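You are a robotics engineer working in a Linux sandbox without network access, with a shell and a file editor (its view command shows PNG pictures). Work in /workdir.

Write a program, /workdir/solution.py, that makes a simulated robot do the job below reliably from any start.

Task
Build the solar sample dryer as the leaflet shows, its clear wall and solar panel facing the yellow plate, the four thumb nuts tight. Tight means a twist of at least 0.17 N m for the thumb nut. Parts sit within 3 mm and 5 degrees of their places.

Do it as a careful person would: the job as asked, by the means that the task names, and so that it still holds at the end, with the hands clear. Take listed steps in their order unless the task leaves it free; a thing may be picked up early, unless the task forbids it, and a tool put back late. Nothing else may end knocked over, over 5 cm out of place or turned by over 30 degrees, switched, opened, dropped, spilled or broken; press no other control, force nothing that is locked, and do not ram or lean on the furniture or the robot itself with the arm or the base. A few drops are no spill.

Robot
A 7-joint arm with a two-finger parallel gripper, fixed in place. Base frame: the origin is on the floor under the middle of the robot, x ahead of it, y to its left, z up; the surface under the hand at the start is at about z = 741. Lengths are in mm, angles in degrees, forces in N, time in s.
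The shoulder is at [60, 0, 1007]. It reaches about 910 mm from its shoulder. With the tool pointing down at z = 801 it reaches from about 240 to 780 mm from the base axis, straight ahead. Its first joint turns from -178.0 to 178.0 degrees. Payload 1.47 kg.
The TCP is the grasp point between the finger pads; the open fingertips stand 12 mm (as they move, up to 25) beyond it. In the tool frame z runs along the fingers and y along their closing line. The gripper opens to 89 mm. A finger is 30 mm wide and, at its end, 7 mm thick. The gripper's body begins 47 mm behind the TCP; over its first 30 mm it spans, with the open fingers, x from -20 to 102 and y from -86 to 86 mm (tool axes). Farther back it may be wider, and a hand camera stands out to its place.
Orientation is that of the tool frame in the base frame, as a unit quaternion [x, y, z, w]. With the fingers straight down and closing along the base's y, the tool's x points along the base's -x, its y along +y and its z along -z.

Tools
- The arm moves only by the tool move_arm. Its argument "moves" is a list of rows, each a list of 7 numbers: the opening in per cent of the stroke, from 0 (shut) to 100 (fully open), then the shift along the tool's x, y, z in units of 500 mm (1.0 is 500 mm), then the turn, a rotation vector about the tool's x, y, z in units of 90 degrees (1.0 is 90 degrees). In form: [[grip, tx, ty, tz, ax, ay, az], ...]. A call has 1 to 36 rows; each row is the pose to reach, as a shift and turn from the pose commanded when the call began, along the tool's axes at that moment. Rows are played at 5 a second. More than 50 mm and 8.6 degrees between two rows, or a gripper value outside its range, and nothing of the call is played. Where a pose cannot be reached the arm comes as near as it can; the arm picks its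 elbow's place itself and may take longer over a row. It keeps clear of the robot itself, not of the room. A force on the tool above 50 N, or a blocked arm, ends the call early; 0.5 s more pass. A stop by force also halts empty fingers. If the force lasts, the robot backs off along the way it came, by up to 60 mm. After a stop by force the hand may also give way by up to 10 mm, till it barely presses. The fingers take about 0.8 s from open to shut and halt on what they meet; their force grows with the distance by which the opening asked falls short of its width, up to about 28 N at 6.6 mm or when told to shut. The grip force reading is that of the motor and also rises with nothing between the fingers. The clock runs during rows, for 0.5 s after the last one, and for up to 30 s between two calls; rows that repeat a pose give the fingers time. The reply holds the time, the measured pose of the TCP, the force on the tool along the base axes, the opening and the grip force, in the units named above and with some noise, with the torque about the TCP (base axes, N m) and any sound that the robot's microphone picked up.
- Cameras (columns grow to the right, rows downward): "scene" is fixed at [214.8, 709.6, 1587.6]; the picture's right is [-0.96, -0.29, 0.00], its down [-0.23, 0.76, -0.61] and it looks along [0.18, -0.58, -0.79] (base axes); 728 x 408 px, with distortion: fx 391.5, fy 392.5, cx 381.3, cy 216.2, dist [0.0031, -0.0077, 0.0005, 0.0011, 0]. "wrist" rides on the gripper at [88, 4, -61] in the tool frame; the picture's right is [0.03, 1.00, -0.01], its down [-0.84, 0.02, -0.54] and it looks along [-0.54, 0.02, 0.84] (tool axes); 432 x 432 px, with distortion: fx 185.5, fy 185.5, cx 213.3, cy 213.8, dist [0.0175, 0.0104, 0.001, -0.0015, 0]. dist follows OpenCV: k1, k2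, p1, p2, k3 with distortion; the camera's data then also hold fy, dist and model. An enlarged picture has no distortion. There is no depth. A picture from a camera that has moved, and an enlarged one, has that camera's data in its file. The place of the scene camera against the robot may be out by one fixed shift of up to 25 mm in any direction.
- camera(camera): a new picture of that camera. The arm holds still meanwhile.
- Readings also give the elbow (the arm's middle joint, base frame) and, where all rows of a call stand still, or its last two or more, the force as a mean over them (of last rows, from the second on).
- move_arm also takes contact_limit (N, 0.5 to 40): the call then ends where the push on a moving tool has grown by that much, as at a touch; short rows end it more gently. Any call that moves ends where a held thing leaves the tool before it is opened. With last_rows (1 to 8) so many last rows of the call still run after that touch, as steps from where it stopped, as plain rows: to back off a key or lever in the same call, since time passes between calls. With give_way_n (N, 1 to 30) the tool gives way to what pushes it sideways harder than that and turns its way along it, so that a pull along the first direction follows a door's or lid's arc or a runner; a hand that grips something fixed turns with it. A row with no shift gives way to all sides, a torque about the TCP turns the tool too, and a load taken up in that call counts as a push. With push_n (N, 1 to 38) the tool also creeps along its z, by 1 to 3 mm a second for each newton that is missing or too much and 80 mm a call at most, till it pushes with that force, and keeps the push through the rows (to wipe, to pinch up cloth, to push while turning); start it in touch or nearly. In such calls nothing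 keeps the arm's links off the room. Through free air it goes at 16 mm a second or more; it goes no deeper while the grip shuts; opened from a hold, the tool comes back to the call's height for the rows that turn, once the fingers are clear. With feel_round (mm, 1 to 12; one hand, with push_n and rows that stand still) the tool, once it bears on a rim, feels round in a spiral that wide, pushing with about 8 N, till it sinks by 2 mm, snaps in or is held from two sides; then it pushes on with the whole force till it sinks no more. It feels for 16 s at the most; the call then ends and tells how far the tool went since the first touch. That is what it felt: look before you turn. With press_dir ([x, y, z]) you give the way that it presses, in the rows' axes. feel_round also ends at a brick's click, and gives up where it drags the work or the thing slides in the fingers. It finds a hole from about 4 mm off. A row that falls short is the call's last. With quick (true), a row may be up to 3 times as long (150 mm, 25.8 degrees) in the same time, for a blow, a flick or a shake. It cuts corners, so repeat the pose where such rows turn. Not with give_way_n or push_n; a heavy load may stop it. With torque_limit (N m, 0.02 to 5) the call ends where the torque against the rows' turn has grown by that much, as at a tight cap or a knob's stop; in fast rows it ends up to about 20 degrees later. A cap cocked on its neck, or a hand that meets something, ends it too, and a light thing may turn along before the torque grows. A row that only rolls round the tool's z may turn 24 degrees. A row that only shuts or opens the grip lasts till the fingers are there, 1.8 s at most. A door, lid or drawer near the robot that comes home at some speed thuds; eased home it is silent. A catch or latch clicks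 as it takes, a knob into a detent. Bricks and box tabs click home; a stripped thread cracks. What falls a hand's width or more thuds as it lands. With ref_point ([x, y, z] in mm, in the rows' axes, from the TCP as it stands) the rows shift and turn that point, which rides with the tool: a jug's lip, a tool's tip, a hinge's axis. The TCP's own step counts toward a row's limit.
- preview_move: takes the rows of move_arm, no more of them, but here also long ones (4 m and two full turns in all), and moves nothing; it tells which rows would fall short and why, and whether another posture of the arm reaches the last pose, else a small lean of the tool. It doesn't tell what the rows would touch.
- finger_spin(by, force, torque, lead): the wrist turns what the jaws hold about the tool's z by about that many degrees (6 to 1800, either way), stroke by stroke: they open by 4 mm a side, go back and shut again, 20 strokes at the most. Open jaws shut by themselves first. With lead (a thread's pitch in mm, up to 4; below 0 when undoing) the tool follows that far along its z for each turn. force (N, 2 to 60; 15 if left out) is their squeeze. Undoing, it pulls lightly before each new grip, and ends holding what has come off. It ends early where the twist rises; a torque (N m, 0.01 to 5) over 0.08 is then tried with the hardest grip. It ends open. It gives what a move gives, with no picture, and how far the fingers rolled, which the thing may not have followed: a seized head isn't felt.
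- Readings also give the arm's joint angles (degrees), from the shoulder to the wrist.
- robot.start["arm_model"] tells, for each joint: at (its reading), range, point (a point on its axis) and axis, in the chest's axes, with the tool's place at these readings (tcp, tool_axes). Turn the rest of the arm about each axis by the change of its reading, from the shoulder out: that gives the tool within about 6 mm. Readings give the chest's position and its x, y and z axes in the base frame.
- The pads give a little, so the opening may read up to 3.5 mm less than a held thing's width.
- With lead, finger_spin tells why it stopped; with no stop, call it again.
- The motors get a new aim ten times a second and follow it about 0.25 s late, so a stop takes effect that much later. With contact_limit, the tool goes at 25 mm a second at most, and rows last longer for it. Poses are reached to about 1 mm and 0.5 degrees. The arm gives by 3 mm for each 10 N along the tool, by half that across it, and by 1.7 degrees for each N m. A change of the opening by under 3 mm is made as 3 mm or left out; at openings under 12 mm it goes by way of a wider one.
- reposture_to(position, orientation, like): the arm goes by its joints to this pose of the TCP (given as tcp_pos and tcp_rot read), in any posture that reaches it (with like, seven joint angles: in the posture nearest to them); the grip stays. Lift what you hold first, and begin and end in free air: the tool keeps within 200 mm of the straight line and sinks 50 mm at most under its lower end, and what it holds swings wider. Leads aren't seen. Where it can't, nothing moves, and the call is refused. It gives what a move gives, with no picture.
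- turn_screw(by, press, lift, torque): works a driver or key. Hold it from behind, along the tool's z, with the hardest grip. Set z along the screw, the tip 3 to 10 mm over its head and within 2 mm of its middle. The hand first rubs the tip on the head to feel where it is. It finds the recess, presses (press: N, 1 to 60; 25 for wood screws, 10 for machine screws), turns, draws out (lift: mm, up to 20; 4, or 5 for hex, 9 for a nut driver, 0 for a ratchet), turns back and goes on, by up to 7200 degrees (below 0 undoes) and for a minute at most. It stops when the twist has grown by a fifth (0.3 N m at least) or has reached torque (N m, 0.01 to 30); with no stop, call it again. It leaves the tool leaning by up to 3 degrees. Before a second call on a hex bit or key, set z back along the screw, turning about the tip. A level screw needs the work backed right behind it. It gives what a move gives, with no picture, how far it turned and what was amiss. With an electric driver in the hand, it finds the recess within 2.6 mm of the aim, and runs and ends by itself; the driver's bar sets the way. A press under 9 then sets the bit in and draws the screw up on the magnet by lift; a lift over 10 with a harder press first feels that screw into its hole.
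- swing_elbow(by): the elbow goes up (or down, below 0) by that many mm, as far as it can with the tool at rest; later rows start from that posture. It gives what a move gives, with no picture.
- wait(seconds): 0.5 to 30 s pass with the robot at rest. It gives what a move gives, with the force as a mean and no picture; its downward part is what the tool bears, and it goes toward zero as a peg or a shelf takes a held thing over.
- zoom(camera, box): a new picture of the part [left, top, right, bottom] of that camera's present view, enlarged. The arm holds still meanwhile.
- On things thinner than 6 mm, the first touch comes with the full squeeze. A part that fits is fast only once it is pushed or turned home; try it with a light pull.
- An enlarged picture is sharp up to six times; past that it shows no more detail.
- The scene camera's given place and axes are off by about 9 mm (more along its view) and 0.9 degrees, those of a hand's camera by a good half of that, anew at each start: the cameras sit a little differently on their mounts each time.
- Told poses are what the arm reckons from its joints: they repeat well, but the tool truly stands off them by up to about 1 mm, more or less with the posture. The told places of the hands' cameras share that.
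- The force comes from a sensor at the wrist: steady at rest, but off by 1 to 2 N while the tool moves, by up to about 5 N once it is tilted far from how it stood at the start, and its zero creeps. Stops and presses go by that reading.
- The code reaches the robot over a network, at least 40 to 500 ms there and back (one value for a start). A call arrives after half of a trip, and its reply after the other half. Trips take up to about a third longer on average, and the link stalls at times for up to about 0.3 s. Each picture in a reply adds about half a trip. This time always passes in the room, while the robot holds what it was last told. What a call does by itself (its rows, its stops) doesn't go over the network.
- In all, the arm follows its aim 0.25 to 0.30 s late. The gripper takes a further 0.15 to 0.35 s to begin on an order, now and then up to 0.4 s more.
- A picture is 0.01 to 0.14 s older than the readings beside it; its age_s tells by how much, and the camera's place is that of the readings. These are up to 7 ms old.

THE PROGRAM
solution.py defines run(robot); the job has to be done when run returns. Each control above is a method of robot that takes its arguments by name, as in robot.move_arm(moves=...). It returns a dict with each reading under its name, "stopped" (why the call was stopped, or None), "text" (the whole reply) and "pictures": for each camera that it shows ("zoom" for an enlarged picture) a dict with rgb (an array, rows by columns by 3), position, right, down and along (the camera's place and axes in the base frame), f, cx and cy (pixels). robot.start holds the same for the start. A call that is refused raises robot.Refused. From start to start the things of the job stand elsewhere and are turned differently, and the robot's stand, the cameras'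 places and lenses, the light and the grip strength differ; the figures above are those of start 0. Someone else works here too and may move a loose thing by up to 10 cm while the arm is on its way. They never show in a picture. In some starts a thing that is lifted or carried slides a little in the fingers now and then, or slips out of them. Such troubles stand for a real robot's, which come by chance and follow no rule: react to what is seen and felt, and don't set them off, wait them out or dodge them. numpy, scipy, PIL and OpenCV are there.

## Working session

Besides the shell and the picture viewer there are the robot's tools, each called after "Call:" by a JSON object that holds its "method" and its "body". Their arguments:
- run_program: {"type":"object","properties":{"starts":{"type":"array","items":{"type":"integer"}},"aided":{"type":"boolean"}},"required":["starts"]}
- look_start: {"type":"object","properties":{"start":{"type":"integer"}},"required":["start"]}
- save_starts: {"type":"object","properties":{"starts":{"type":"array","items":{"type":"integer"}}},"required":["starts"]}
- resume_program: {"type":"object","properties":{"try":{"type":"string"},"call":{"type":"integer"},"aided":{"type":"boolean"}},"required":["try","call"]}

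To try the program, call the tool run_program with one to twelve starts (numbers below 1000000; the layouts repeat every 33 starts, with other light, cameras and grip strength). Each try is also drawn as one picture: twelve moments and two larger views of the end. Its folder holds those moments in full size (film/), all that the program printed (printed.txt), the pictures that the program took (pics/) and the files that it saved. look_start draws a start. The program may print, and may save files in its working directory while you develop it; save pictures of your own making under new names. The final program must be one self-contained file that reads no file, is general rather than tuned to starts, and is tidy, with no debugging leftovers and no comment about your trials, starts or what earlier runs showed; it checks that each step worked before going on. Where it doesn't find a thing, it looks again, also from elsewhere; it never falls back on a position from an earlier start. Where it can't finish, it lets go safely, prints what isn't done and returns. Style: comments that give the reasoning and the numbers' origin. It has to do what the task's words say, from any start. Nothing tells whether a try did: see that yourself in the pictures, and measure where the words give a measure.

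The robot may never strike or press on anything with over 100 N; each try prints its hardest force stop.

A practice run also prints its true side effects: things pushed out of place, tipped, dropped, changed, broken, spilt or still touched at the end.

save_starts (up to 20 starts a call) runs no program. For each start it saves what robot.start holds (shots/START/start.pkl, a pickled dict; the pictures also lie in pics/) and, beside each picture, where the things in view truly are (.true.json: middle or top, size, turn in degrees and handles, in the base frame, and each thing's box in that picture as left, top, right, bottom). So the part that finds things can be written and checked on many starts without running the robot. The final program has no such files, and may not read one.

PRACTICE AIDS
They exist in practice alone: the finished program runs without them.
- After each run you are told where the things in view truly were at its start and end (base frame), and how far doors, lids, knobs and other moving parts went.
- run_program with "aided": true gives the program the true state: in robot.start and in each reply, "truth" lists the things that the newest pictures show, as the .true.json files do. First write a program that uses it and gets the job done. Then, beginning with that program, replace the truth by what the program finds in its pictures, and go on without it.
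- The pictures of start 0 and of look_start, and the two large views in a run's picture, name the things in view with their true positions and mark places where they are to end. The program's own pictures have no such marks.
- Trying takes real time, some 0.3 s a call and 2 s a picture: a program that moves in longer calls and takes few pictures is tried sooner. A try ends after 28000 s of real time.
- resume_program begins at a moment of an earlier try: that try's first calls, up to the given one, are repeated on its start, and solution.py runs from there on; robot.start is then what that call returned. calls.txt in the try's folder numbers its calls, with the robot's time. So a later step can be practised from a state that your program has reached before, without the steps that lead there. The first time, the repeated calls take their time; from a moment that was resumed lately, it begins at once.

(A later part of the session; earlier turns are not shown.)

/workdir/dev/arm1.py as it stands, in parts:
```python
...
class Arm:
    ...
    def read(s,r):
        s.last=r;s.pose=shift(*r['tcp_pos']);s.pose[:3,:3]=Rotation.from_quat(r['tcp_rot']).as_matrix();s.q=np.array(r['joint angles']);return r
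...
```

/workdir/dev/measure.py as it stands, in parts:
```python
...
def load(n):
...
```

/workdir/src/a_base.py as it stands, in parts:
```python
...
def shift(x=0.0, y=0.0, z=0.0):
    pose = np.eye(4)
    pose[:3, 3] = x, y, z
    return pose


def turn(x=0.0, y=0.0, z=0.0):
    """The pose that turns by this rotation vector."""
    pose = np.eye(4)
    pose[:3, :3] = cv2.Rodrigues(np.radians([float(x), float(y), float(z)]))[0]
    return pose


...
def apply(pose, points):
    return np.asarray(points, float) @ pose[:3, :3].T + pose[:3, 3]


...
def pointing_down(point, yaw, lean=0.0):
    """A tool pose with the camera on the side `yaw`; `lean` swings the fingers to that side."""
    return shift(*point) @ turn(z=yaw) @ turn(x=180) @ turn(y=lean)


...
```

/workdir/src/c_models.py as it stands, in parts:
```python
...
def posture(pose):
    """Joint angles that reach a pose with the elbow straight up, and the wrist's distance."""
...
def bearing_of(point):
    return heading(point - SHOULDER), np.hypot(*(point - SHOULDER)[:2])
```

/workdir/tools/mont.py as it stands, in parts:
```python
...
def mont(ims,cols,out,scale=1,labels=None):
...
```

```bash
cd /workdir && cat src/c_models.py src/d_view.py
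```

```text
# ---------------------------------------------------------------------------------------------
# The kit. Sizes are measured from enlarged pictures, for a base 210 mm long; all parts share one
# scale, which is measured on the base. A part's origin is the middle of its foot. The base's
# yellow plate, and the low edge of the solar panel, are on the side of -y.
# ---------------------------------------------------------------------------------------------

RODS = [(85 * a, 65 * b) for a, b in QUARTERS]
POCKET_FLOOR, DECK, EAVES, ROOF_TOP, ROD_TOP = 15, 22, 110, 116, 129  # heights over the bench
WALL_HEIGHT, LONG_WALL, SHORT_WALL = 88, 153.6, 113.6
SCREEN_HEIGHT, HANDLE_TOP = 37.5, 33.5
MAST_Y, MAST_LENGTH = 60, 75  # the mast's socket lies behind the roof's middle
PANEL_BORE = 22  # depth of the socket under the panel
PANEL_FACE = shift(z=33) @ turn(x=20) @ shift(z=3)
RACK_SLOTS, RACK_FLOOR = (-54, -18, 18, 54), 4
HOLDER_FLOOR, HOLDER_PEG = 6, 90  # the holder's origin lies under the mast's place


def make_shapes(scale):
    sides = (-1, 1)
    cell_x, cell_y = 102.4 / 6, 49.0 / 2
    cells = [PANEL_FACE @ shift((i - 2.5) * cell_x, j * cell_y / 2) for i in range(6) for j in sides]
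    rack = box(179, 143, (0, 20))
    return {
        "base": Shape(
            scale, 3, [box(209.6, 169.6, (0, DECK)), box(100.3, (-85.4, -79.7), (2, DECK + 0.4))],
            cylinders=[(x, y, 3, DECK, 119) for x, y in RODS],
            circles=[(x, y, ROD_TOP, 2.1) for x, y in RODS],
            lines=[line for x, y in RODS for line in outline(25.4, 25.4, shift(x, y, DECK))]),
        "post": Shape(
            scale, 2, [box((2.45 * a, 11.93 * a), (2.45 * b, 11.93 * b), (0, 95)) for a, b in QUARTERS],
            circles=[(0, 0, z, 4.6) for z in (0, 95)], filling=[box(13, 13, (0, 95))]),
        "long wall": Shape(scale, 2, [box(LONG_WALL, 3.9, (0, WALL_HEIGHT))]),
        "short wall": Shape(scale, 2, [box(SHORT_WALL, 3.9, (0, WALL_HEIGHT))]),
        "screen": Shape(
            scale, 3, [box((73 * s, 80.9 * s), 101.8, (0, SCREEN_HEIGHT)) for s in sides]
            + [box(146, (45.1 * s, 50.9 * s), (0, 15.5)) for s in sides]
            + [box(39.6, 11.8, (3, HANDLE_TOP)), box(146, 90.2, (0, 3))]),
        "roof": Shape(
            scale, 3, [box(203.8, 163.8, (0, 6))] + square_tube(52.2, 46, (6, 20))
            + square_tube(20.9, 13, (6, 26), shift(y=MAST_Y)),
            circles=[(x, y, 6, 3.6) for x, y in RODS], lines=outline(36, 36, shift(z=6))),
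        "nut": Shape(scale, 1.5, cylinders=[(0, 0, 12.2, 3, 14)], circles=[(0, 0, 14, 3.7)],
                     filling=[box(12, 12, (0, 3))]),
        "fan": Shape(scale, 2, [box(43.8, 43.8, (0, 28))], circles=[(0, 0, 28, 19)]),
        "mast": Shape(
            scale, 2, [box(12, 12, (1.3, MAST_LENGTH - 1.3))], filling=[box(9.8, 9.8, (0, MAST_LENGTH))],
            lines=[line for z in (0, MAST_LENGTH) for line in outline(9.9, 9.9, shift(z=z))]),
        "panel": Shape(
            scale, 3, [box(109.9, 55.9, (-6, 0), PANEL_FACE), box(19, 19, (0, 30))],
            lines=[line for cell in cells for line in outline(cell_x - 0.6, cell_y - 0.6, cell)]),
        "rack": Shape(scale, 4, [rack]),
        "full rack": Shape(scale, 4, [rack] + [box(SHORT_WALL, 3.9, (20, 92), shift(y=y))
                                               for y in RACK_SLOTS]),
        "holder": Shape(scale, 3, [box(49.6, (-20, 129), (0, HOLDER_FLOOR)),
                                   box(28, 28, (HOLDER_FLOOR, 23)),
                                   box(11.7, 11.7, (HOLDER_FLOOR, 32), shift(y=HOLDER_PEG))]),
    }


# ---------------------------------------------------------------------------------------------
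# The robot's own geometry, from its data sheet and its arm model
# ---------------------------------------------------------------------------------------------

SHOULDER = np.array([60.0, 0.0, 1007.0])
UPPER_ARM, UPPER_CRANK = 297.7, 10.16  # length, and angle to the axis of joint 3
FOREARM, FORE_CRANK = 351.2, 12.75  # length, and angle to the axis of joint 5
WRIST_ASIDE, WRIST_BEHIND = 76.0, 247.0  # from the TCP to where joints 5 and 6 cross
STROKE = 89.0
ROUGH_BENCH = 741.0  # good to about 10 mm; only aims the first pictures


def fingertip(opening):
    """How far the tips stand beyond the TCP (measured by touch): the fingers swing on arcs."""
    return np.interp(opening, [0, 27, 40, 54, 72, 89], [25.4, 25.4, 24.5, 22.7, 18.8, 12.9])


def hand_boxes(opening, camera):
    """The hand in the tool's axes, the two pads first. camera: its pose on the tool."""
    tip, inner = fingertip(opening), opening / 2
    fingers = [(30, (inner, inner + 7), (tip - 38, tip)),
               (20, (inner + 2, inner + 13), (tip - 45, tip - 22)),
               (24, (inner, inner + 22), (tip - 66, tip - 42)),
               (20, (10, inner + 43), (-92, tip - 62))]
    boxes = [box(x, (s * y[0], s * y[1]), z) for x, y, z in fingers for s in (-1, 1)]
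    return boxes + [box(42, 104, (-80, -47)), box(76, 108, (-150, -80)), box(84, 84, (-250, -150)),
                    box((-66, -30), 50, (-140, -80)),  # the cable box on the back of the hand
                    box(30, 30, (-32, -1), camera), box((30, 95), 16, (-140, -85))]


def posture(pose):
    """Joint angles that reach a pose with the elbow straight up, and the wrist's distance."""
    x, z, tcp = pose[:3, 0], pose[:3, 2], pose[:3, 3] - SHOULDER
    fore = unit(tcp * [1, 1, 0])
    for _ in range(7):  # the wrist's place and the forearm's direction depend on each other
        aside = unit(fore - z * (fore @ z))
        wrist = tcp - WRIST_BEHIND * z - WRIST_ASIDE * aside
        span = np.linalg.norm(wrist)
        d = min(max(span, 100), UPPER_ARM + FOREARM - 0.01)
        bend = np.degrees(np.arccos((d * d - UPPER_ARM**2 - FOREARM**2) / (2 * UPPER_ARM * FOREARM)))
        lift = np.degrees(np.arccos((UPPER_ARM**2 + d * d - FOREARM**2) / (2 * UPPER_ARM * d)))
        j2 = np.degrees(np.arccos(wrist[2] / span)) - lift - UPPER_CRANK
        j4 = bend + UPPER_CRANK + FORE_CRANK
        out = unit(wrist * [1, 1, 0])
        fore = unit(0.5 * fore + out * np.sin(np.radians(j2 + j4)) + UP * np.cos(np.radians(j2 + j4)))
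    hinge, side = unit(np.cross(fore, z)), np.array([-out[1], out[0], 0])
    j5 = heading([side @ hinge, np.cross(side, hinge) @ fore])
    j7 = heading([aside @ x, -aside @ pose[:3, 1]])
    return np.array([heading(wrist), j2, 0, j4, j5, angle_between(fore, z), j7]), span


def strain(pose):
    """Zero for a comfortable pose, one at the edge of what the arm can do, more beyond it."""
    joints, span = posture(pose)
    return max(0, (span - 590) / 55, (joints[3] - 160) / 17, (abs(joints[6]) - 125) / 45,
               (abs(joints[4]) - 70) / 50, (22 - joints[5]) / 14,
               (-45 - joints[1]) / 25)  # leaning far back, the elbow nears the camera's pole


def to_polar(pose):
    """Bearing and distance from joint 1, height, the tool's tilt (two numbers) and its roll.

    A straight line in these numbers goes round the robot and never through the roll's end stop.
    """
    offset = pose[:3, 3] - SHOULDER
    local = turn(x=180) @ turn(z=-heading(offset)) @ pose
    tilt = unit(np.cross(UP, local[:3, 2])) * angle_between(UP, local[:3, 2])
    roll = heading((turn(*-tilt) @ local)[:3, 0])
    return np.array([heading(offset), np.hypot(*offset[:2]), pose[2, 3], *tilt[:2], roll])


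def from_polar(six):
    bearing, distance, height, tilt_x, tilt_y, roll = six
    return pointing_down(at_bearing(bearing, distance, height), bearing) @ turn(tilt_x, tilt_y) @ turn(z=roll)


def at_bearing(bearing, distance, height):
    return apply(shift(*SHOULDER[:2]) @ turn(z=bearing), [distance, 0, height])


def bearing_of(point):
    return heading(point - SHOULDER), np.hypot(*(point - SHOULDER)[:2])


# ---------------------------------------------------------------------------------------------
# Pictures, and fitting a shape's edges to them
# ---------------------------------------------------------------------------------------------

def camera_pose(picture):
    pose = shift(*picture["position"])
    axes = np.column_stack([picture["right"], picture["down"], picture["along"]])
    pose[:3, :3] = Rotation.from_matrix(axes).as_matrix()
    return pose


def sample(image, pixels):
    """Interpolated values at an (n, m, 2) array of pixels; zero outside the picture."""
    return cv2.remap(image, pixels.astype(np.float32), None, cv2.INTER_LINEAR)


def slopes(tones, blur):
    smooth = cv2.GaussianBlur(tones, (0, 0), blur)
    return cv2.Scharr(smooth, -1, 1, 0, scale=1 / 32), cv2.Scharr(smooth, -1, 0, 1, scale=1 / 32)


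def edge_code(tones, blur, floor):
    """Per pixel, cosine and sine of twice the slope's direction, fading out on weak slopes.

    Doubling the angle drops the sign of the contrast, which the light decides. Dividing by the
    neighbourhood's energy thins strong edges and quietens wood grain.
    """
    gx, gy = slopes(tones, blur)
    xx, yy, xy = (gx * gx).sum(2), (gy * gy).sum(2), (gx * gy).sum(2)
    energy = 0.7 * (xx + yy) + 0.6 * cv2.GaussianBlur(xx + yy, (0, 0), 2.5 * blur) + floor**2
    return np.dstack([(xx - yy) / energy, 2 * xy / energy])


def doubled(normals):
    c, s = normals[..., 0], normals[..., 1]
    return np.stack([c * c - s * s, 2 * c * s], -1)


class View:
    """An enlarged, so undistorted, picture. `robot` are the robot's boxes when it was taken."""

    def __init__(self, picture, correction, robot, doubt):
        self.rgb = picture["rgb"]
        self.pose = camera_pose(picture) @ correction
        self.f, self.centre = picture["f"], np.array([picture["cx"], picture["cy"]]) - 0.5
        self.size = np.array(self.rgb.shape[1::-1])
        self.robot = robot
        self.doubt = doubt  # how far off the camera's place may be, mm
        # On a log scale an edge is as strong in the shade as in the sun.
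        self.tones = np.log(self.rgb.astype(np.float32) + 40)
        self.gx, self.gy = slopes(self.tones, 0.9)
        self.grain = float(np.percentile(np.sqrt((self.gx**2 + self.gy**2).sum(2)), 35))

    @property
    def eye(self):
        return self.pose[:3, 3]

    def pixels(self, local):
        return self.centre + self.f * local[..., :2] / np.maximum(local[..., 2:], 1)

    def project(self, points):
        return self.pixels(apply(inv(self.pose), points))

    def shows(self, points, boxes=()):
        pixels = self.project(points)
        inside = np.all((pixels > 3) & (pixels < self.size - 4), axis=1)
        inside[inside] = ~hidden(points[inside], self.eye, [*self.robot, *boxes])
        return inside

    def colours(self, points, boxes=()):
        """The colours of those of the points that show."""
        columns, rows = np.rint(self.project(points[self.shows(points, boxes)])).astype(int).T
        return self.rgb[rows, columns].astype(float)

    def edges(self, shape, pose, others):
        """The shape's edge points that show (in its own axes), their pixels and pixel normals."""
        edges = shape.edges_from(apply(np.linalg.inv(pose), self.eye))
        edges = edges[self.shows(apply(pose, edges[:, :3]), others)]
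        pixels = self.project(apply(pose, edges[:, :3]))
        ahead = self.project(apply(pose, edges[:, :3] + 0.1 * edges[:, 3:]))
        return edges[:, :3], pixels, unit(ahead - pixels)[:, ::-1] * [1, -1]

    def nearest_edges(self, pixels, normals, reach):
        """For each pixel, how far along its normal the likeliest edge lies, and how clear it is."""
        steps = np.arange(-np.ceil(reach) - 0.5, np.ceil(reach) + 1, 0.5)
        track = pixels[:, None] + steps[:, None] * normals[:, None]
        gx, gy = (cv2.remap(g, track.astype(np.float32), None, cv2.INTER_CUBIC)
                  for g in (self.gx, self.gy))
        nx, ny = normals[:, None, :1], normals[:, None, 1:]
        across, along = ((gx * nx + gy * ny)**2).sum(2), ((gx * ny - gy * nx)**2).sum(2)
        # A faint ripple beside a strong edge is the camera's sharpening.
        rival = cv2.dilate(across, np.ones((1, 13)))
        clear = (across / (across + 6 * along + 0.03 * rival + (2.5 * self.grain)**2))[:, 1:-1]
        before, here, after = across[:, :-2], across[:, 1:-1], across[:, 2:]
        clear = clear * ((here > before) & (here >= after) & (clear > 0.3))
        best = (clear * np.exp(-1.5 * (steps[1:-1] / reach)**2)).argmax(1)
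        rows = np.arange(len(pixels))
        a, b, c = (np.sqrt(v[rows, best]) for v in (before, here, after))
        between = np.clip((a - c) / (2 * (a - 2 * b + c) - 1e-12), -1, 1)
        return steps[1:-1][best] + 0.5 * between, clear[rows, best]

    def pixels_per_mm(self, point):
        return self.f / max(apply(inv(self.pose), point)[2], 20)


def fit_edges(shape, views, place, spread, others, reaches=(1.5, 1.0, 0.6, 0.4)):
    """Finds the numbers x for which the shape at place(x, view) lies on the pictures' edges.

    spread: how far each number is expected to be from zero. reaches: how far (mm) each round
    looks for edges. Each camera may also shift by its doubt. Returns x and the share of the
    expected edges that were found.
    """
    count = len(spread)
    spread = np.r_[spread, np.repeat([view.doubt for view in views], 3)]
    x, share = np.zeros(len(spread)), 0.0  # in units of the spread

    def pose_in(x, k):
        x = x * spread
        return shift(*x[count + 3 * k:count + 3 * k + 3]) @ place(x[:count], views[k])

    for reach in reaches:
        found = []
        for k, view in enumerate(views):
            pose = pose_in(x, k)
            points, pixels, normals = view.edges(shape, pose, others)
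            if len(points) < 8:
                continue
            scale = view.pixels_per_mm(apply(pose, points.mean(0)))
            window = max(1.5, reach * scale)
            offset, clear = view.nearest_edges(pixels, normals, window)
            slope = np.zeros((len(points), len(x)))
            for i in [*range(count), *range(count + 3 * k, count + 3 * k + 3)]:
                nudged = view.project(apply(pose_in(x + 0.01 * np.eye(len(x))[i], k), points))
                slope[:, i] = ((nudged - pixels) * normals).sum(1) / 0.01
            # Errors of neighbouring points go together, so each counts as a rather rough reading.
            noise = np.hypot(0.8, 0.3 * scale)
            found.append(np.c_[offset, clear, np.tile([window, noise], (len(points), 1)), slope])
        if not found:
            break
        found = np.concatenate(found)
        (offset, clear, window, noise), slope = found[:, :4].T, found[:, 4:]
        step = np.zeros(len(x))
        for tolerance in (2.0, 1.0, 0.5, 0.35):
            miss = (offset - slope @ step) / window
            weight = clear / (1 + (miss / tolerance)**2)**2 / noise**2
            step = np.linalg.solve(slope.T * weight @ slope + np.eye(len(x)),
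                                   slope.T @ (weight * offset) - x)
        x += step
        share = float(np.mean(clear * (np.abs(offset - slope @ step) < 0.8 * window)))
    return (x * spread)[:count], share


def best_of(shape, views, poses, nominal, others, coarseness):
    """The pose, of many near the nominal one, whose edges best match the pictures."""
    poses, total = np.asarray(poses, np.float32), np.zeros(len(poses))
    for view in views:
        points, _, normals = view.edges(shape, nominal, others)
        if len(points) < 8:
            continue
        every = len(points) // 160 + 1
        blur = max(0.9, 0.4 * coarseness * view.pixels_per_mm(apply(nominal, points.mean(0))))
        code = edge_code(view.tones, blur, 2.2 * view.grain / blur)
        seen = inv(view.pose).astype(np.float32) @ poses
        local = points[::every].astype(np.float32) @ seen[:, :3, :3].transpose(0, 2, 1)
        match = sample(code, view.pixels(local + seen[:, None, :3, 3])) * doubled(normals[::every])
        total += every * match.sum((1, 2))
    return poses[total.argmax()].astype(float) if total.max() > 0 else nominal


def variations(pose, frame, *ticks):
    """The pose moved by every combination of six lists of shifts and turns in that frame."""
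    twists = np.array(list(itertools.product(*ticks)), float)
    moves = np.tile(np.eye(4), (len(twists), 1, 1))
    moves[:, :3, 3] = twists[:, :3]
    moves[:, :3, :3] = Rotation.from_rotvec(twists[:, 3:], degrees=True).as_matrix()
    return frame @ moves @ (inv(frame) @ pose)


def ticks(limit, step):
    count = int(round(limit / step))
    return np.arange(-count, count + 1) * step
```

```bash
cd /workdir && cat dev/arm1.py dev/collect.py dev/measure.py dev/m5.py
```

```text
SHOULDER = np.array([60.0, 0.0, 1007.0])
UPPER_ARM, UPPER_BEND = 297.7, 10.16
FOREARM, FORE_BEND = 351.2, 12.75
WRIST_ASIDE, WRIST_BEHIND = 76.0, 247.0
def posture(pose):
    x, z, tcp = pose[:3, 0], pose[:3, 2], pose[:3, 3] - SHOULDER
    fore = unit(tcp * [1, 1, 0])
    for _ in range(8):
        aside = unit(fore - z * (fore @ z))
        wrist = tcp - WRIST_BEHIND * z - WRIST_ASIDE * aside
        span = np.linalg.norm(wrist)
        d = np.clip(span, 100, UPPER_ARM + FOREARM - 0.01)
        elbow = np.degrees(np.arccos((UPPER_ARM**2 + FOREARM**2 - d * d) / (2 * UPPER_ARM * FOREARM)))
        lift = np.degrees(np.arccos((UPPER_ARM**2 + d * d - FOREARM**2) / (2 * UPPER_ARM * d)))
        j2 = angle_between(wrist, UP) - lift - UPPER_BEND
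        j4 = 180 - elbow + UPPER_BEND + FORE_BEND
        out = unit(wrist * [1, 1, 0])
        fore = unit(fore + out * np.sin(np.radians(j2 + j4)) + UP * np.cos(np.radians(j2 + j4)))
    hinge, side = unit(np.cross(fore, z)), np.cross(UP, out)
    j5 = np.degrees(np.arctan2(np.cross(side, hinge) @ fore, side @ hinge))
    j7 = np.degrees(np.arctan2(np.cross(aside, x) @ z, aside @ x))
    return np.array([heading(wrist), j2, 0, j4, j5, angle_between(fore, z), j7]), span
def polar(pose):
    d = pose[:3, 3] - SHOULDER
    az = heading(d)
    local = (turn(x=180) @ turn(z=-az) @ pose)[:3, :3]
    tilt = unit(np.cross(UP, local[:, 2])) * angle_between(UP, local[:, 2])
    roll = heading(turn(*-tilt)[:3, :3] @ local[:, 0])
    return np.array([az, np.hypot(d[0], d[1]), pose[2, 3], tilt[0], tilt[1], roll])
def from_polar(p):
    return shift(*SHOULDER[:2]) @ turn(z=p[0]) @ shift(p[1], 0, p[2]) @ turn(x=180) @ turn(p[3], p[4]) @ turn(z=p[5])
def campose(p):
    T=np.eye(4);T[:3,0]=p['right'];T[:3,1]=p['down'];T[:3,2]=p['along'];T[:3,3]=p['position'];return T
class Arm:
    def __init__(s,robot):
        s.robot=robot;s.read(robot.start);s.aim=s.pose.copy();s.grip=100
    def read(s,r):
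        s.last=r;s.pose=shift(*r['tcp_pos']);s.pose[:3,:3]=Rotation.from_quat(r['tcp_rot']).as_matrix();s.q=np.array(r['joint angles']);return r
    def play(s,poses,**kw):
        while poses:
            n=min(len(poses),12)
            part,poses=poses[:n],poses[n:]
            rows=[[float(s.grip)]+[float(v) for v in to_twist(inv(s.aim)@p)/[500,500,500,90,90,90]] for p in part]
            r=s.read(s.robot.move_arm(moves=rows,**kw));s.aim=part[-1]
            if r['stopped'] or gap(s.aim,s.pose)[0]>3:
                print('STOP',r['text']);s.aim=s.pose.copy();return r
        return r
    def travel(s,goal):
        a,b=polar(s.aim),polar(goal)
        n=1
        while True:
            ps=[from_polar(a+(b-a)*k/n) for k in range(n+1)]
            if all(g[0]<45 and g[1]<7.5 for g in (gap(p,q) for p,q in zip(ps,ps[1:]))):break
            n+=1
        s.play(ps[1:]+[goal])
        like=posture(goal)[0]
        if abs(s.q[2])>35:
            q=s.q;t=s.last['time']
            try:s.rep(goal);s.play([goal])
            except s.robot.Refused as e:print('refused',e)
            print('swing',q,s.q,like.round(),round(s.last['time']-t,1),np.round(gap(goal,s.pose),1))
    def rep(s,goal):
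        s.read(s.robot.reposture_to(position=goal[:3,3].tolist(),orientation=Rotation.from_matrix(goal[:3,:3]).as_quat().tolist(),like=posture(goal)[0].tolist()));s.aim=goal
import pickle
def run(robot):
    a=Arm(robot);w=robot.start['pictures']['wrist'];mount=inv(a.pose)@campose(w);f=w['f']
    out=[];truth={}
    def note(r):
        for t in r.get('truth',[]):truth[(t['name'],tuple(t['centre']))]=t
    note(robot.start)
    def zoom(tag,pt,half):
        c=apply(inv(a.pose@mount),pt);u=w['cx']+f*c[0]/c[2];v=w['cy']+f*c[1]/c[2];h=min(215,max(36,f*half))
        u=np.clip(u,h,432-h);v=np.clip(v,h,432-h)
        r=robot.zoom(camera='wrist',box=[float(x) for x in(u-h,v-h,u+h,v+h)]);note(r);out.append((tag,r['pictures']['zoom'],a.pose.copy(),a.last['gripper_width']))
    def cam_at(pt,yaw,lean):
        T=pointing_down([0,0,0],yaw,lean);T[:3,3]=np.array(pt)-T[:3,:3]@mount[:3,3];return T
    def ring(az,r,z):return [60+r*np.cos(np.radians(az)),r*np.sin(np.radians(az)),z]
    pitch=angle_between(mount[:3,2],UP)
    az0=polar(a.pose)[0]
    a.rep(cam_at(ring(az0,480,1160),az0,pitch-10))
    for az in (75,45,15,-15):
        a.travel(cam_at(ring(az,500,1180),az,pitch-10));zoom('wide',ring(az,500,741),0.75)
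    T={t['name']:t for t in truth.values()}
    b=np.array(T['dryer base']['centre']);b[2]=760;az=heading(b-SHOULDER)
    for yaw,lean,off,h in ((0,25,0,340),(-80,20,0,330),(-130,0,90,300),(0,0,70,300),(0,20,-90,330),(80,20,0,330),(130,0,90,300),(30,25,0,430)):
        a.travel(cam_at(b+turn(z=az+yaw)[:3,:3]@[off,0,h],az+yaw,lean));zoom('cal',b+[0,0,20],165/h)
    for az in np.arange(105,-66,-21.25):
        a.travel(cam_at(ring(az,400,1150),az,-5));zoom('survey',ring(az,385,741),0.62)
    for az in np.arange(-65,106,13):
        a.travel(cam_at(ring(az,650,1190),az,pitch-10));zoom('survey',ring(az,660,741),0.53)
    sc=robot.start['pictures']['scene']
    def szoom(tag,pt,half):
        c=apply(inv(campose(sc)),pt);u=sc['cx']+sc['f']*c[0]/c[2];v=sc['cy']+sc['f']*c[1]/c[2];h=max(34,sc['f']*half/c[2]);v=np.clip(v,h,408-h);u=np.clip(u,h,728-h)
        r=robot.zoom(camera='scene',box=[float(x) for x in(u-h,v-h,u+h,v+h)]);out.append((tag,r['pictures']['zoom'],a.pose.copy(),89))
    szoom('sbase',b+[0,0,40],170);szoom('spanel',T['solar panel']['centre'],80)
    bench=T['black wall']['yaw'];bench=wrap(bench+90,180)
    szoom('sleaf',b+turn(z=bench)[:3,:3]@[300,0,120],260)
    for n in ('solar panel','square mast','dryer roof','dryer fan','grooved post','thumb nut','black wall','drying screen'):
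        p=np.array(T[n]['centre']);az=heading(p-SHOULDER);r=np.linalg.norm((p-SHOULDER)[:2]);size=np.linalg.norm(T[n]['size'])/2+25
        if n=='black wall':p=p-50*turn(z=bench)[:3,0];size=130
        if n=='square mast':size=120
        for da in(-60,60):
            c=np.array(ring(az+np.degrees(da/r),np.clip(r-30,400,690),1040))
            a.travel(cam_at(c,az,np.interp(r,[400,600,700,860],[-5,20,25,50])));zoom(n,p,size/np.linalg.norm(c-p))
    a.travel(from_polar([20,420,1050,0,0,0]))
    for g in (100,60,30,5):
        a.grip=g;a.play([a.aim]*4)
        r=robot.zoom(camera='wrist',box=[16,32,416,432]);out.append(('fingers',r['pictures']['zoom'],a.pose.copy(),a.last['gripper_width']))
    pickle.dump((out,list(truth.values()),mount),open('data.pkl','wb'))
    print(' '*3000)
import pickle,sys
sys.path.insert(0,'tools')
from mont import mont
exec(open('src/a_base.py').read()+open('src/b_shape.py').read()+open('src/d_view.py').read())
np.set_printoptions(precision=2,suppress=True,linewidth=170)
def base(s,L=209.6,W=169.6,H=22,rx=85,ry=65,pk=25.4,rr=3,top=129,yl=100.3,yt=22.5,y0=79.8,y1=85.4,sh=118,tr=2.2,fl=17):
    return Shape(s,3,[box(L,W,(0,H)),box(yl,(-y1,-y0),(1,yt))],[(a*rx,b*ry,rr,H,sh) for a,b in QUARTERS],[(a*rx,b*ry,top,tr) for a,b in QUARTERS],lines=[l for a,b in QUARTERS for l in outline(pk,pk,shift(a*rx,b*ry,H))])
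def draw(v,items,k=2):
    im=cv2.resize(v.rgb[...,::-1],None,fx=k,fy=k,interpolation=cv2.INTER_CUBIC)
    im=(255*(im/255)**.7).astype(np.uint8)
    for sh,P in items:
        for p in v.edges(sh,P,[])[1]:cv2.circle(im,tuple(np.rint(((p+.5)*k-.5)*16).astype(int)),12,(0,0,255),-1,cv2.LINE_AA,4)
    return im
def S(s):return np.diag([s,s,s,1.])
def load(n):
    out,truth,mount=pickle.load(open(f'data/{n}.pkl','rb'))
    T={t['name']:t for t in truth};t=T['dryer base']
    s=t['size'][0]/210;P=shift(*t['centre'][:2],t['foot_top_z'][0])@turn(z=t['yaw'])
    sh=base(s);C=np.eye(4)
    V=[View(p,C,[],0.3) for tag,p,_,_ in out if tag=='cal']
    from scipy.optimize import least_squares
    own=[]
    for v in V:
        Q=best_of(sh,[v],variations(P,P,ticks(16,2),ticks(16,2),ticks(12,4),[0],[0],ticks(1.5,1.5)),P,[],2)
        x,q=fit_edges(sh,[v],lambda x,_:Q@from_twist(x),[3,3,5,1,1,1],[],(3,2,1,1));own.append(Q@from_twist(x))
    pts=CORNERS*[85,65,50]+[0,0,60]
    sp=np.array([5,5,5,.6,.6,.6,10,10,10,5,.04])
    def place(x,v):return v.pose@inv(from_twist(x[:6]))@inv(v.pose)@P@shift(*x[6:9])@turn(z=x[9])@S(1+x[10])
    x0=least_squares(lambda x:np.r_[np.concatenate([(v.project(apply(place(x,v),pts))-v.project(apply(Q,pts))).ravel() for v,Q in zip(V,own)]),x/sp],np.zeros(11),loss='soft_l1').x
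    x,q=fit_edges(sh,V,lambda x,v:place(x0+x,v),sp,[]);x=x+x0
    P2=P@shift(*x[6:9])@turn(z=x[9])
    print(n,'cam',x[:6],'base',P2[:3,3]-P[:3,3],x[9].round(2),'size',np.array([210,170,129])*s*(1+x[10]),t['size'],round(q,2))
    return out,truth,mount,from_twist(x[:6]),P2,s*(1+x[10])
def dims(build,names,cases,iters=(2,1.5,1,.7,.5,.5),free=[3,3,.3,.01,.01,3]):
    import inspect
    d={k:float(v.default) for k,v in inspect.signature(build).parameters.items() if k in names}
    for reach in iters:
        A=[];B=[];n=len(d)+6*len(cases)+sum(3*len(c[0]) for c in cases);col=len(d)
        for c in cases:
            V,P,s=c;sh=build(s,**d);alt=[build(s,**{**d,k:d[k]+1e-3}) for k in d];pc=col;col+=6
            for v in V:
                e=apply(inv(P),v.eye);pts,px,nr=v.edges(sh,P,[]);sc=v.pixels_per_mm(P[:3,3]);w=max(1.5,reach*sc)
                off,cl=v.nearest_edges(px,nr,w);J=np.zeros((len(pts),n))
                for i,a in enumerate(alt):
                    p2=a.edges_from(e)[:,:3];from scipy.spatial import cKDTree
                    dd,j=cKDTree(p2).query(pts);J[:,i]=((v.project(apply(P,p2[j]))-px)*nr).sum(1)/1e-3*(dd<.01)*3
                for i in range(6):J[:,pc+i]=((v.project(apply(P@from_twist(np.eye(6)[i]*1e-3),pts))-px)*nr).sum(1)/1e-3*free[i]
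                for i in range(3):J[:,col+i]=((v.project(apply(P,pts)+np.eye(3)[i]*1e-3)-px)*nr).sum(1)/1e-3*.1
                col+=3;wt=np.sqrt(cl/(1+(off/w/.6)**2)**2)/np.hypot(.8,.3*sc);A.append(J*wt[:,None]);B.append(off*wt)
        A=np.concatenate(A);B=np.concatenate(B);H=np.linalg.inv(A.T@A+np.eye(n));x=H@A.T@B
        for i,k in enumerate(d):d[k]+=3*x[i]
        col=len(d)
        for c in cases:
            c[1]=c[1]@from_twist(x[col:col+6]*free);col+=6
            for v in c[0]:v.pose=shift(*-x[col:col+3]*.1)@v.pose;col+=3
    print(build.__name__,' '.join(f'{k}={v:.2f}({3*H[i,i]**.5:.2f})' for i,(k,v) in enumerate(d.items())));return d
if __name__=='__main__':
    D={n:load(n) for n in (0,1,2,4,6,7,8,10,15,16)}
    pickle.dump({n:d[3:] for n,d in D.items()},open('data/cal.pkl','wb'))
    cases=[[[View(p,d[3],[],.3) for tag,p,_,_ in d[0] if tag=='cal'],d[4],d[5]] for d in D.values()]
    d=dims(base,'W H rx ry pk rr top tr sh yl yt y0 y1'.split(),cases[:6])
    c=cases[2];mont([draw(v,[(base(c[2],**d),c[1])]) for v in c[0][2:5:2]],2,'v/a.png')
import sys;sys.path.insert(0,'dev')
from m2 import *
exec(open('src/c_models.py').read())
ims=[]
for n in cal:
    out,truth,_=D[n];C,B,s=cal[n]
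    V=[View(p,C,[],.3) for tag,p,_,_ in out if tag=='survey'][9:]
    sift=cv2.SIFT_create();K=[sift.detectAndCompute(cv2.cvtColor(v.rgb,cv2.COLOR_RGB2GRAY),None) for v in V];P=[]
    for i in range(len(V)-1):
        (k1,d1),(k2,d2)=K[i],K[i+1]
        if len(k1)<5 or len(k2)<5:continue
        for m in cv2.BFMatcher(cv2.NORM_L2,True).match(d1,d2):
            r=[unit(v.pose[:3,:3]@np.r_[(np.array(k.pt)-v.centre)/v.f,1]) for v,k in((V[i],k1[m.queryIdx]),(V[i+1],k2[m.trainIdx]))]
            t=np.linalg.lstsq(np.c_[r[0],-r[1]],V[i+1].eye-V[i].eye,rcond=None)[0];a=V[i].eye+t[0]*r[0];b=V[i+1].eye+t[1]*r[1]
            if np.linalg.norm(a-b)<1.5 and 0<a[2]-B[2,3]<350:P.append(a)
    P=np.array(P);rng=np.random.default_rng(0);best=[]
    for _ in range(2000):
        a,b,c=P[rng.choice(len(P),3,False)];nr=unit(np.cross(b-a,c-a));I=np.abs((P-a)@nr)<2
        if .3<abs(nr[2])<.85 and I.sum()>len(best):best=P[I]
    c=best.mean(0);nr=np.linalg.svd(best-c)[2][2];nr*=np.sign(nr[2]);sl=angle_between(nr,UP);yaw=heading(nr)+90
    F=shift(*c)@turn(z=yaw)@turn(x=sl);F=F@shift(y=-(c[2]-B[2,3])/np.sin(np.radians(sl)))
    v=View([p for tag,p,_,_ in out if tag=='sbase'][0],np.eye(4),[],.01);sh=base(s)
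    G=v.pose.copy();G[:3,3]=B[:3,3]
    Q=best_of(sh,[v],variations(B,G,ticks(50,2),ticks(50,2),ticks(20,20),[0],[0],[0]),B,[],2);G[:3,3]=Q[:3,3]
    x,q=fit_edges(sh,[v],lambda x,_:G@from_twist(x)@inv(G)@Q,[5,5,15,1,1,1],[],(3,2,1.5,1,.7,.5));Q=G@from_twist(x)@inv(G)@Q
    CS=inv(v.pose)@B@inv(Q)@v.pose
    v=View([p for tag,p,_,_ in out if tag=='sleaf'][0],CS,[],.01)
    g=np.stack(np.meshgrid(np.arange(-250,250),np.arange(350,-20,-1),[0]),-1)[:,:,0]
    im=sample(v.rgb,v.project(apply(F,g)));ims.append(im[...,::-1])
    print(n,len(P),len(best),'slope',sl.round(1),'yaw',yaw.round(1),F[:3,3],bearing_of(F[:3,3]),'scene',round(q,2),to_twist(CS))
mont(ims,4,'v/a.png',0.9)
```

View /workdir/start0/pics/000_scene.png

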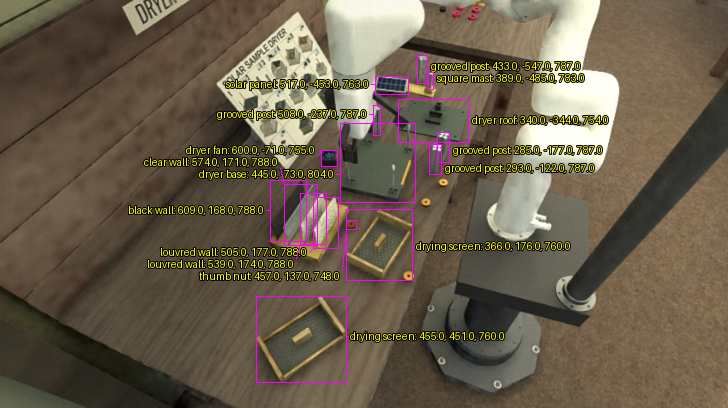

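```bash
cd /workdir && cat tools/mont.py && python -c "
import pickle,numpy as np
out,truth,mount=pickle.load(open('data/0.pkl','rb'))
for t in truth:print(t)
print(mount.round(2))
import sys;sys.path.insert(0,'tools')
from mont import mont
mont([p['rgb'][...,::-1] for tag,p,_,_ in out if tag in('wide','survey')],7,'v/a.png',0.6)
"
```

```text
import sys,cv2,numpy as np
def mont(ims,cols,out,scale=1,labels=None):
    ims=[cv2.imread(i) if isinstance(i,str) else i for i in ims]
    ims=[cv2.resize(i,None,fx=scale,fy=scale,interpolation=cv2.INTER_CUBIC if scale>1 else cv2.INTER_AREA) for i in ims]
    h=max(i.shape[0] for i in ims);w=max(i.shape[1] for i in ims)
    rows=(len(ims)+cols-1)//cols
    M=np.zeros((rows*h,cols*w,3),np.uint8)
    for k,i in enumerate(ims):
        if i.ndim==2:i=cv2.cvtColor(i,cv2.COLOR_GRAY2BGR)
        M[k//cols*h:k//cols*h+i.shape[0],k%cols*w:k%cols*w+i.shape[1]]=i
        if labels: cv2.putText(M,str(labels[k]),(k%cols*w+3,k//cols*h+14),0,0.45,(0,255,255),1)
    cv2.imwrite(out,M)
if __name__=='__main__':
    fs=sys.argv[4:]
    mont(fs,int(sys.argv[2]),sys.argv[1],float(sys.argv[3]),[f.split('/')[-1][:-4] for f in fs])
{'name': 'dryer base', 'centre': [445.0, -73.0, 804.0], 'size': [203.0, 164.0, 125.0], 'yaw': -90.0, 'tilt': 0, 'foot_top_z': [741.0, 866.0]}
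{'name': 'grooved post', 'centre': [285.0, -177.0, 787.0], 'size': [23.0, 23.0, 92.0], 'yaw': 171.0, 'tilt': 0, 'foot_top_z': [741.0, 833.0]}
{'name': 'grooved post', 'centre': [433.0, -547.0, 787.0], 'size': [23.0, 23.0, 92.0], 'yaw': 27.0, 'tilt': 0, 'foot_top_z': [741.0, 833.0]}
{'name': 'grooved post', 'centre': [508.0, -237.0, 787.0], 'size': [23.0, 23.0, 92.0], 'yaw': 141.0, 'tilt': 0, 'foot_top_z': [741.0, 833.0]}
{'name': 'grooved post', 'centre': [293.0, -122.0, 787.0], 'size': [23.0, 23.0, 92.0], 'yaw': -175.0, 'tilt': 0, 'foot_top_z': [741.0, 833.0]}
{'name': 'louvred wall', 'centre': [505.0, 177.0, 788.0], 'size': [110.0, 4.0, 85.0], 'yaw': -95.0, 'tilt': 0, 'foot_top_z': [745.0, 830.0]}
{'name': 'louvred wall', 'centre': [539.0, 174.0, 788.0], 'size': [110.0, 4.0, 85.0], 'yaw': -95.0, 'tilt': 0, 'foot_top_z': [745.0, 830.0]}
{'name': 'clear wall', 'centre': [574.0, 171.0, 788.0], 'size': [149.0, 4.0, 85.0], 'yaw': -95.0, 'tilt': 0, 'foot_top_z': [745.0, 830.0]}
{'name': 'black wall', 'centre': [609.0, 168.0, 788.0], 'size': [149.0, 4.0, 85.0], 'yaw': -95.0, 'tilt': 0, 'foot_top_z': [745.0, 830.0]}
{'name': 'drying screen', 'centre': [366.0, 176.0, 760.0], 'size': [157.0, 99.0, 37.0], 'yaw': -103.0, 'tilt': 0, 'foot_top_z': [741.0, 778.0]}
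{'name': 'drying screen', 'centre': [455.0, 451.0, 760.0], 'size': [157.0, 99.0, 37.0], 'yaw': -126.0, 'tilt': 0, 'foot_top_z': [741.0, 778.0]}
{'name': 'dryer roof', 'centre': [340.0, -344.0, 754.0], 'size': [197.0, 159.0, 25.0], 'yaw': 179.0, 'tilt': 0, 'foot_top_z': [741.0, 767.0]}
{'name': 'dryer fan', 'centre': [600.0, -71.0, 755.0], 'size': [43.0, 43.0, 27.0], 'yaw': -162.0, 'tilt': 0, 'foot_top_z': [741.0, 768.0]}
{'name': 'square mast', 'centre': [389.0, -485.0, 783.0], 'size': [12.0, 12.0, 73.0], 'yaw': -95.0, 'tilt': 0, 'foot_top_z': [747.0, 820.0]}
{'name': 'solar panel', 'centre': [517.0, -453.0, 763.0], 'size': [106.0, 53.0, 44.0], 'yaw': -174.0, 'tilt': 0, 'foot_top_z': [741.0, 785.0]}
{'name': 'thumb nut', 'centre': [457.0, 137.0, 748.0], 'size': [24.0, 24.0, 14.0], 'yaw': 68.0, 'tilt': 0, 'foot_top_z': [741.0, 755.0]}
[[ 3.000e-02 -8.400e-01 -5.400e-01  8.887e+01]
 [ 1.000e+00  2.000e-02  2.000e-02  3.580e+00]
 [-1.000e-02 -5.400e-01  8.400e-01 -6.198e+01]
 [ 0.000e+00  0.000e+00  0.000e+00  1.000e+00]]
```

View /workdir/v/a.png

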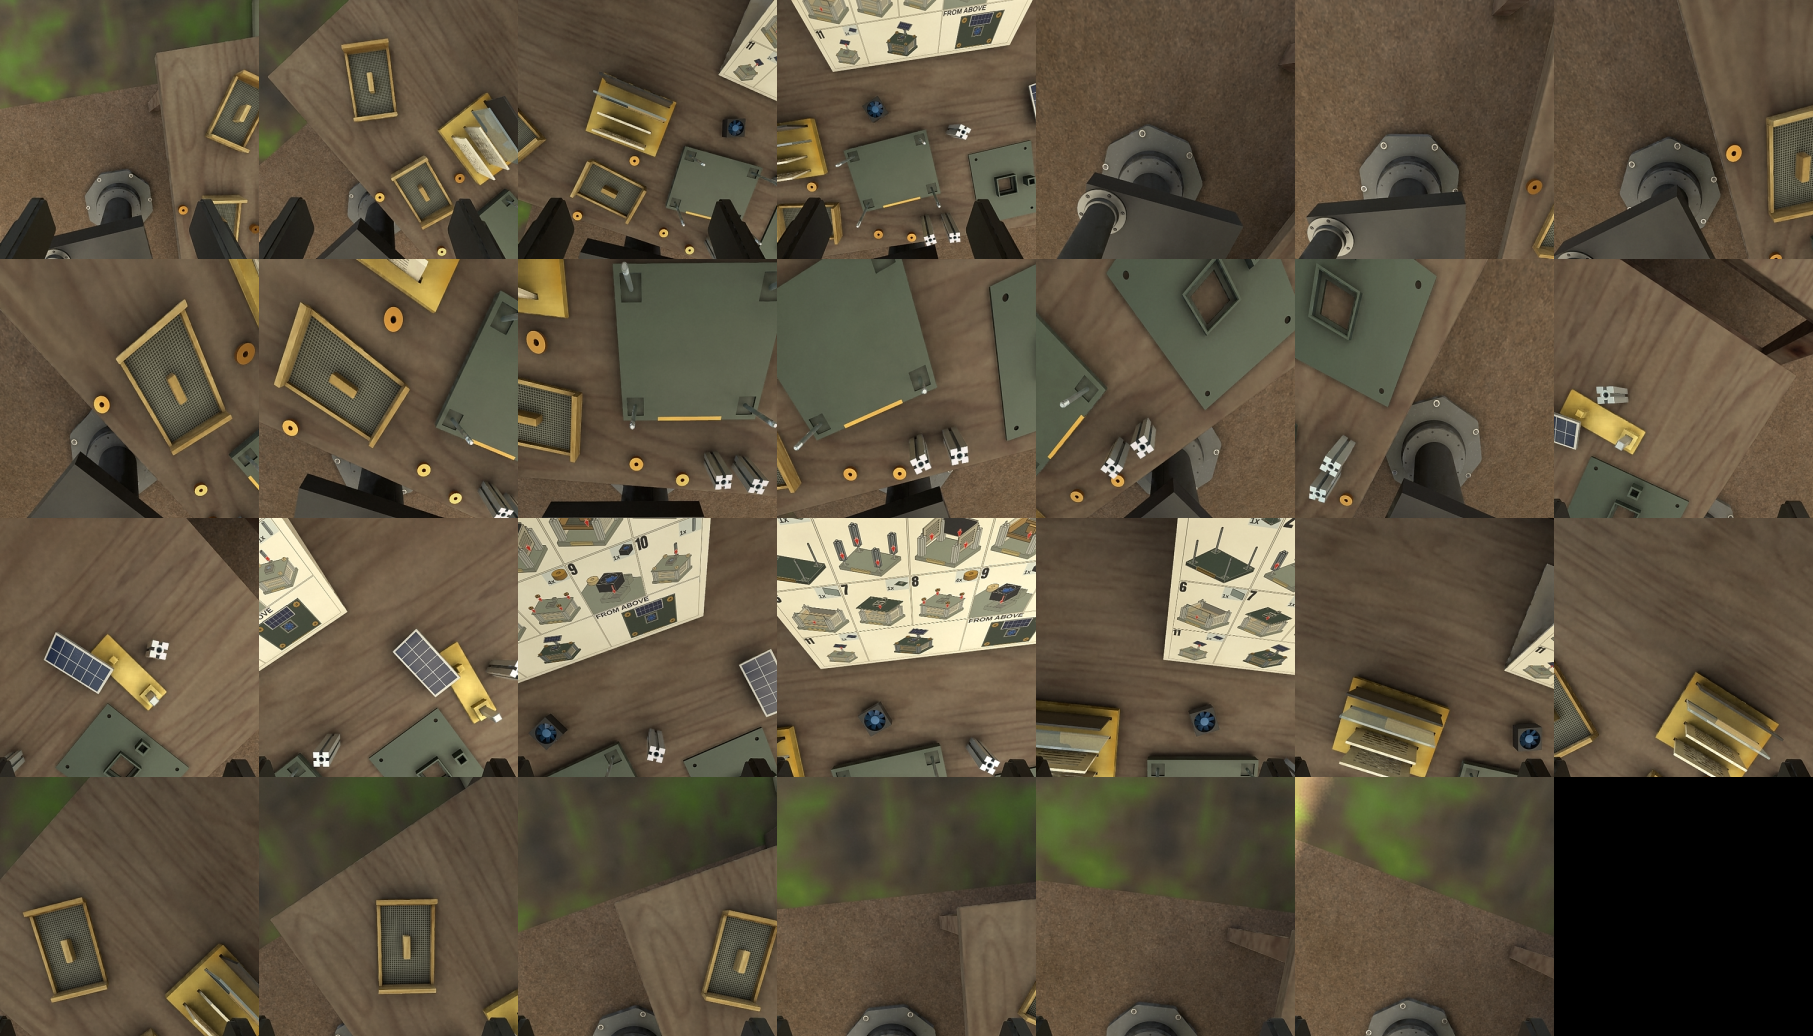

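```bash
cd /workdir && cat > /tmp/t.py <<'E'
import pickle,json,glob,sys
sys.path.insert(0,'tools')
from mont import mont
exec(''.join(open(f).read() for f in sorted(glob.glob('src/[a-d]_*.py'))))
for n in range(20):
    f=glob.glob(f'shots/{n}/pics/*scene.true.json')[0];T=json.load(open(f))
    T=T if isinstance(T,list) else T.get('things',T)
    b=[t for t in T if t['name']=='dryer base']
    if not b:print(n,'none');continue
    b=b[0];s=b['size'][0]/210;B=shift(*b['centre'][:2],b['foot_top_z'][0])@turn(z=b['yaw'])
    o=[]
    for x,y in RODS:
        p=apply(B,np.array([x,y,135])*s+[0,0,28]);az,r=bearing_of(p);o.append((round(r),round(posture(pointing_down(p,az))[1])))
    print(n,o)
ims=[]
for n in (2,8):
    out,truth,_=pickle.load(open(f'data/10{n}.pkl','rb'))
    print([t for t,*_ in out])
    ims+=[cv2.resize(p['rgb'][...,::-1],(432,432)) for t,p,*_ in out if 'wall' in t][:5]
mont(ims,5,'v/a.png',0.9)
E
python /tmp/t.py
```

```text
0 [(474, 422), (448, 397), (322, 283), (358, 314)]
1 [(605, 546), (579, 521), (457, 404), (489, 435)]
2 [(445, 399), (593, 539), (659, 602), (529, 478)]
3 [(620, 562), (613, 555), (492, 439), (501, 448)]
4 [(663, 604), (521, 468), (471, 420), (624, 566)]
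5 [(532, 476), (524, 469), (405, 357), (414, 366)]
6 [(484, 433), (509, 456), (391, 346), (357, 316)]
7 [(592, 535), (731, 670), (685, 625), (533, 479)]
8 [(628, 571), (593, 538), (464, 415), (508, 456)]
9 [(589, 529), (605, 545), (485, 429), (464, 410)]
10 [(459, 403), (604, 543), (575, 514), (419, 365)]
11 [(552, 495), (541, 484), (412, 363), (427, 376)]
12 [(363, 314), (509, 452), (482, 426), (324, 279)]
13 [(504, 448), (480, 426), (353, 308), (385, 337)]
14 [(511, 453), (525, 466), (408, 356), (391, 339)]
15 [(621, 563), (622, 564), (497, 444), (496, 444)]
16 [(572, 514), (598, 539), (482, 428), (450, 398)]
17 [(609, 552), (442, 393), (450, 400), (615, 557)]
18 [(484, 432), (318, 281), (333, 294), (494, 441)]
19 [(514, 460), (501, 448), (379, 333), (395, 349)]
['cal', 'cal', 'cal', 'cal', 'cal', 'cal', 'cal', 'cal', 'conv', 'conv', 'conv', 'conv', 'conv', 'conv', 'sbase', 'sleaf', 'sleaf', 'sleaf', 'sleaf', 'ssolar panel', 'ssquare mast', 'sdryer roof', 'sdryer fan', 'sgrooved post', 'sthumb nut', 'sblack wall', 'sdrying screen', 'solar panel', 'solar panel', 'solar panel', 'solar panel', 'square mast', 'square mast', 'square mast', 'square mast', 'dryer roof', 'dryer roof', 'dryer roof', 'dryer roof', 'dryer fan', 'dryer fan', 'dryer fan', 'dryer fan', 'grooved post', 'grooved post', 'grooved post', 'grooved post', 'thumb nut', 'thumb nut', 'thumb nut', 'thumb nut', 'black wall', 'black wall', 'black wall', 'black wall', 'drying screen', 'drying screen', 'drying screen', 'drying screen', 'sfingers', 'sfingers', 'sfingers', 'sfingers', 'sfingers', 'fingers', 'sfingers', 'fingers', 'sfingers', 'fingers', 'sfingers', 'fingers']
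['cal', 'cal', 'cal', 'cal', 'cal', 'cal', 'cal', 'cal', 'conv', 'conv', 'conv', 'conv', 'conv', 'conv', 'sbase', 'sleaf', 'sleaf', 'sleaf', 'sleaf', 'ssolar panel', 'ssquare mast', 'sdryer roof', 'sdryer fan', 'sgrooved post', 'sthumb nut', 'sblack wall', 'sdrying screen', 'solar panel', 'solar panel', 'solar panel', 'solar panel', 'square mast', 'square mast', 'square mast', 'square mast', 'dryer roof', 'dryer roof', 'dryer roof', 'dryer roof', 'dryer fan', 'dryer fan', 'dryer fan', 'dryer fan', 'grooved post', 'grooved post', 'grooved post', 'grooved post', 'thumb nut', 'thumb nut', 'thumb nut', 'thumb nut', 'black wall', 'black wall', 'black wall', 'black wall', 'drying screen', 'drying screen', 'drying screen', 'drying screen', 'sfingers', 'sfingers', 'sfingers', 'sfingers', 'sfingers', 'fingers', 'sfingers', 'fingers', 'sfingers', 'fingers', 'sfingers', 'fingers']
```

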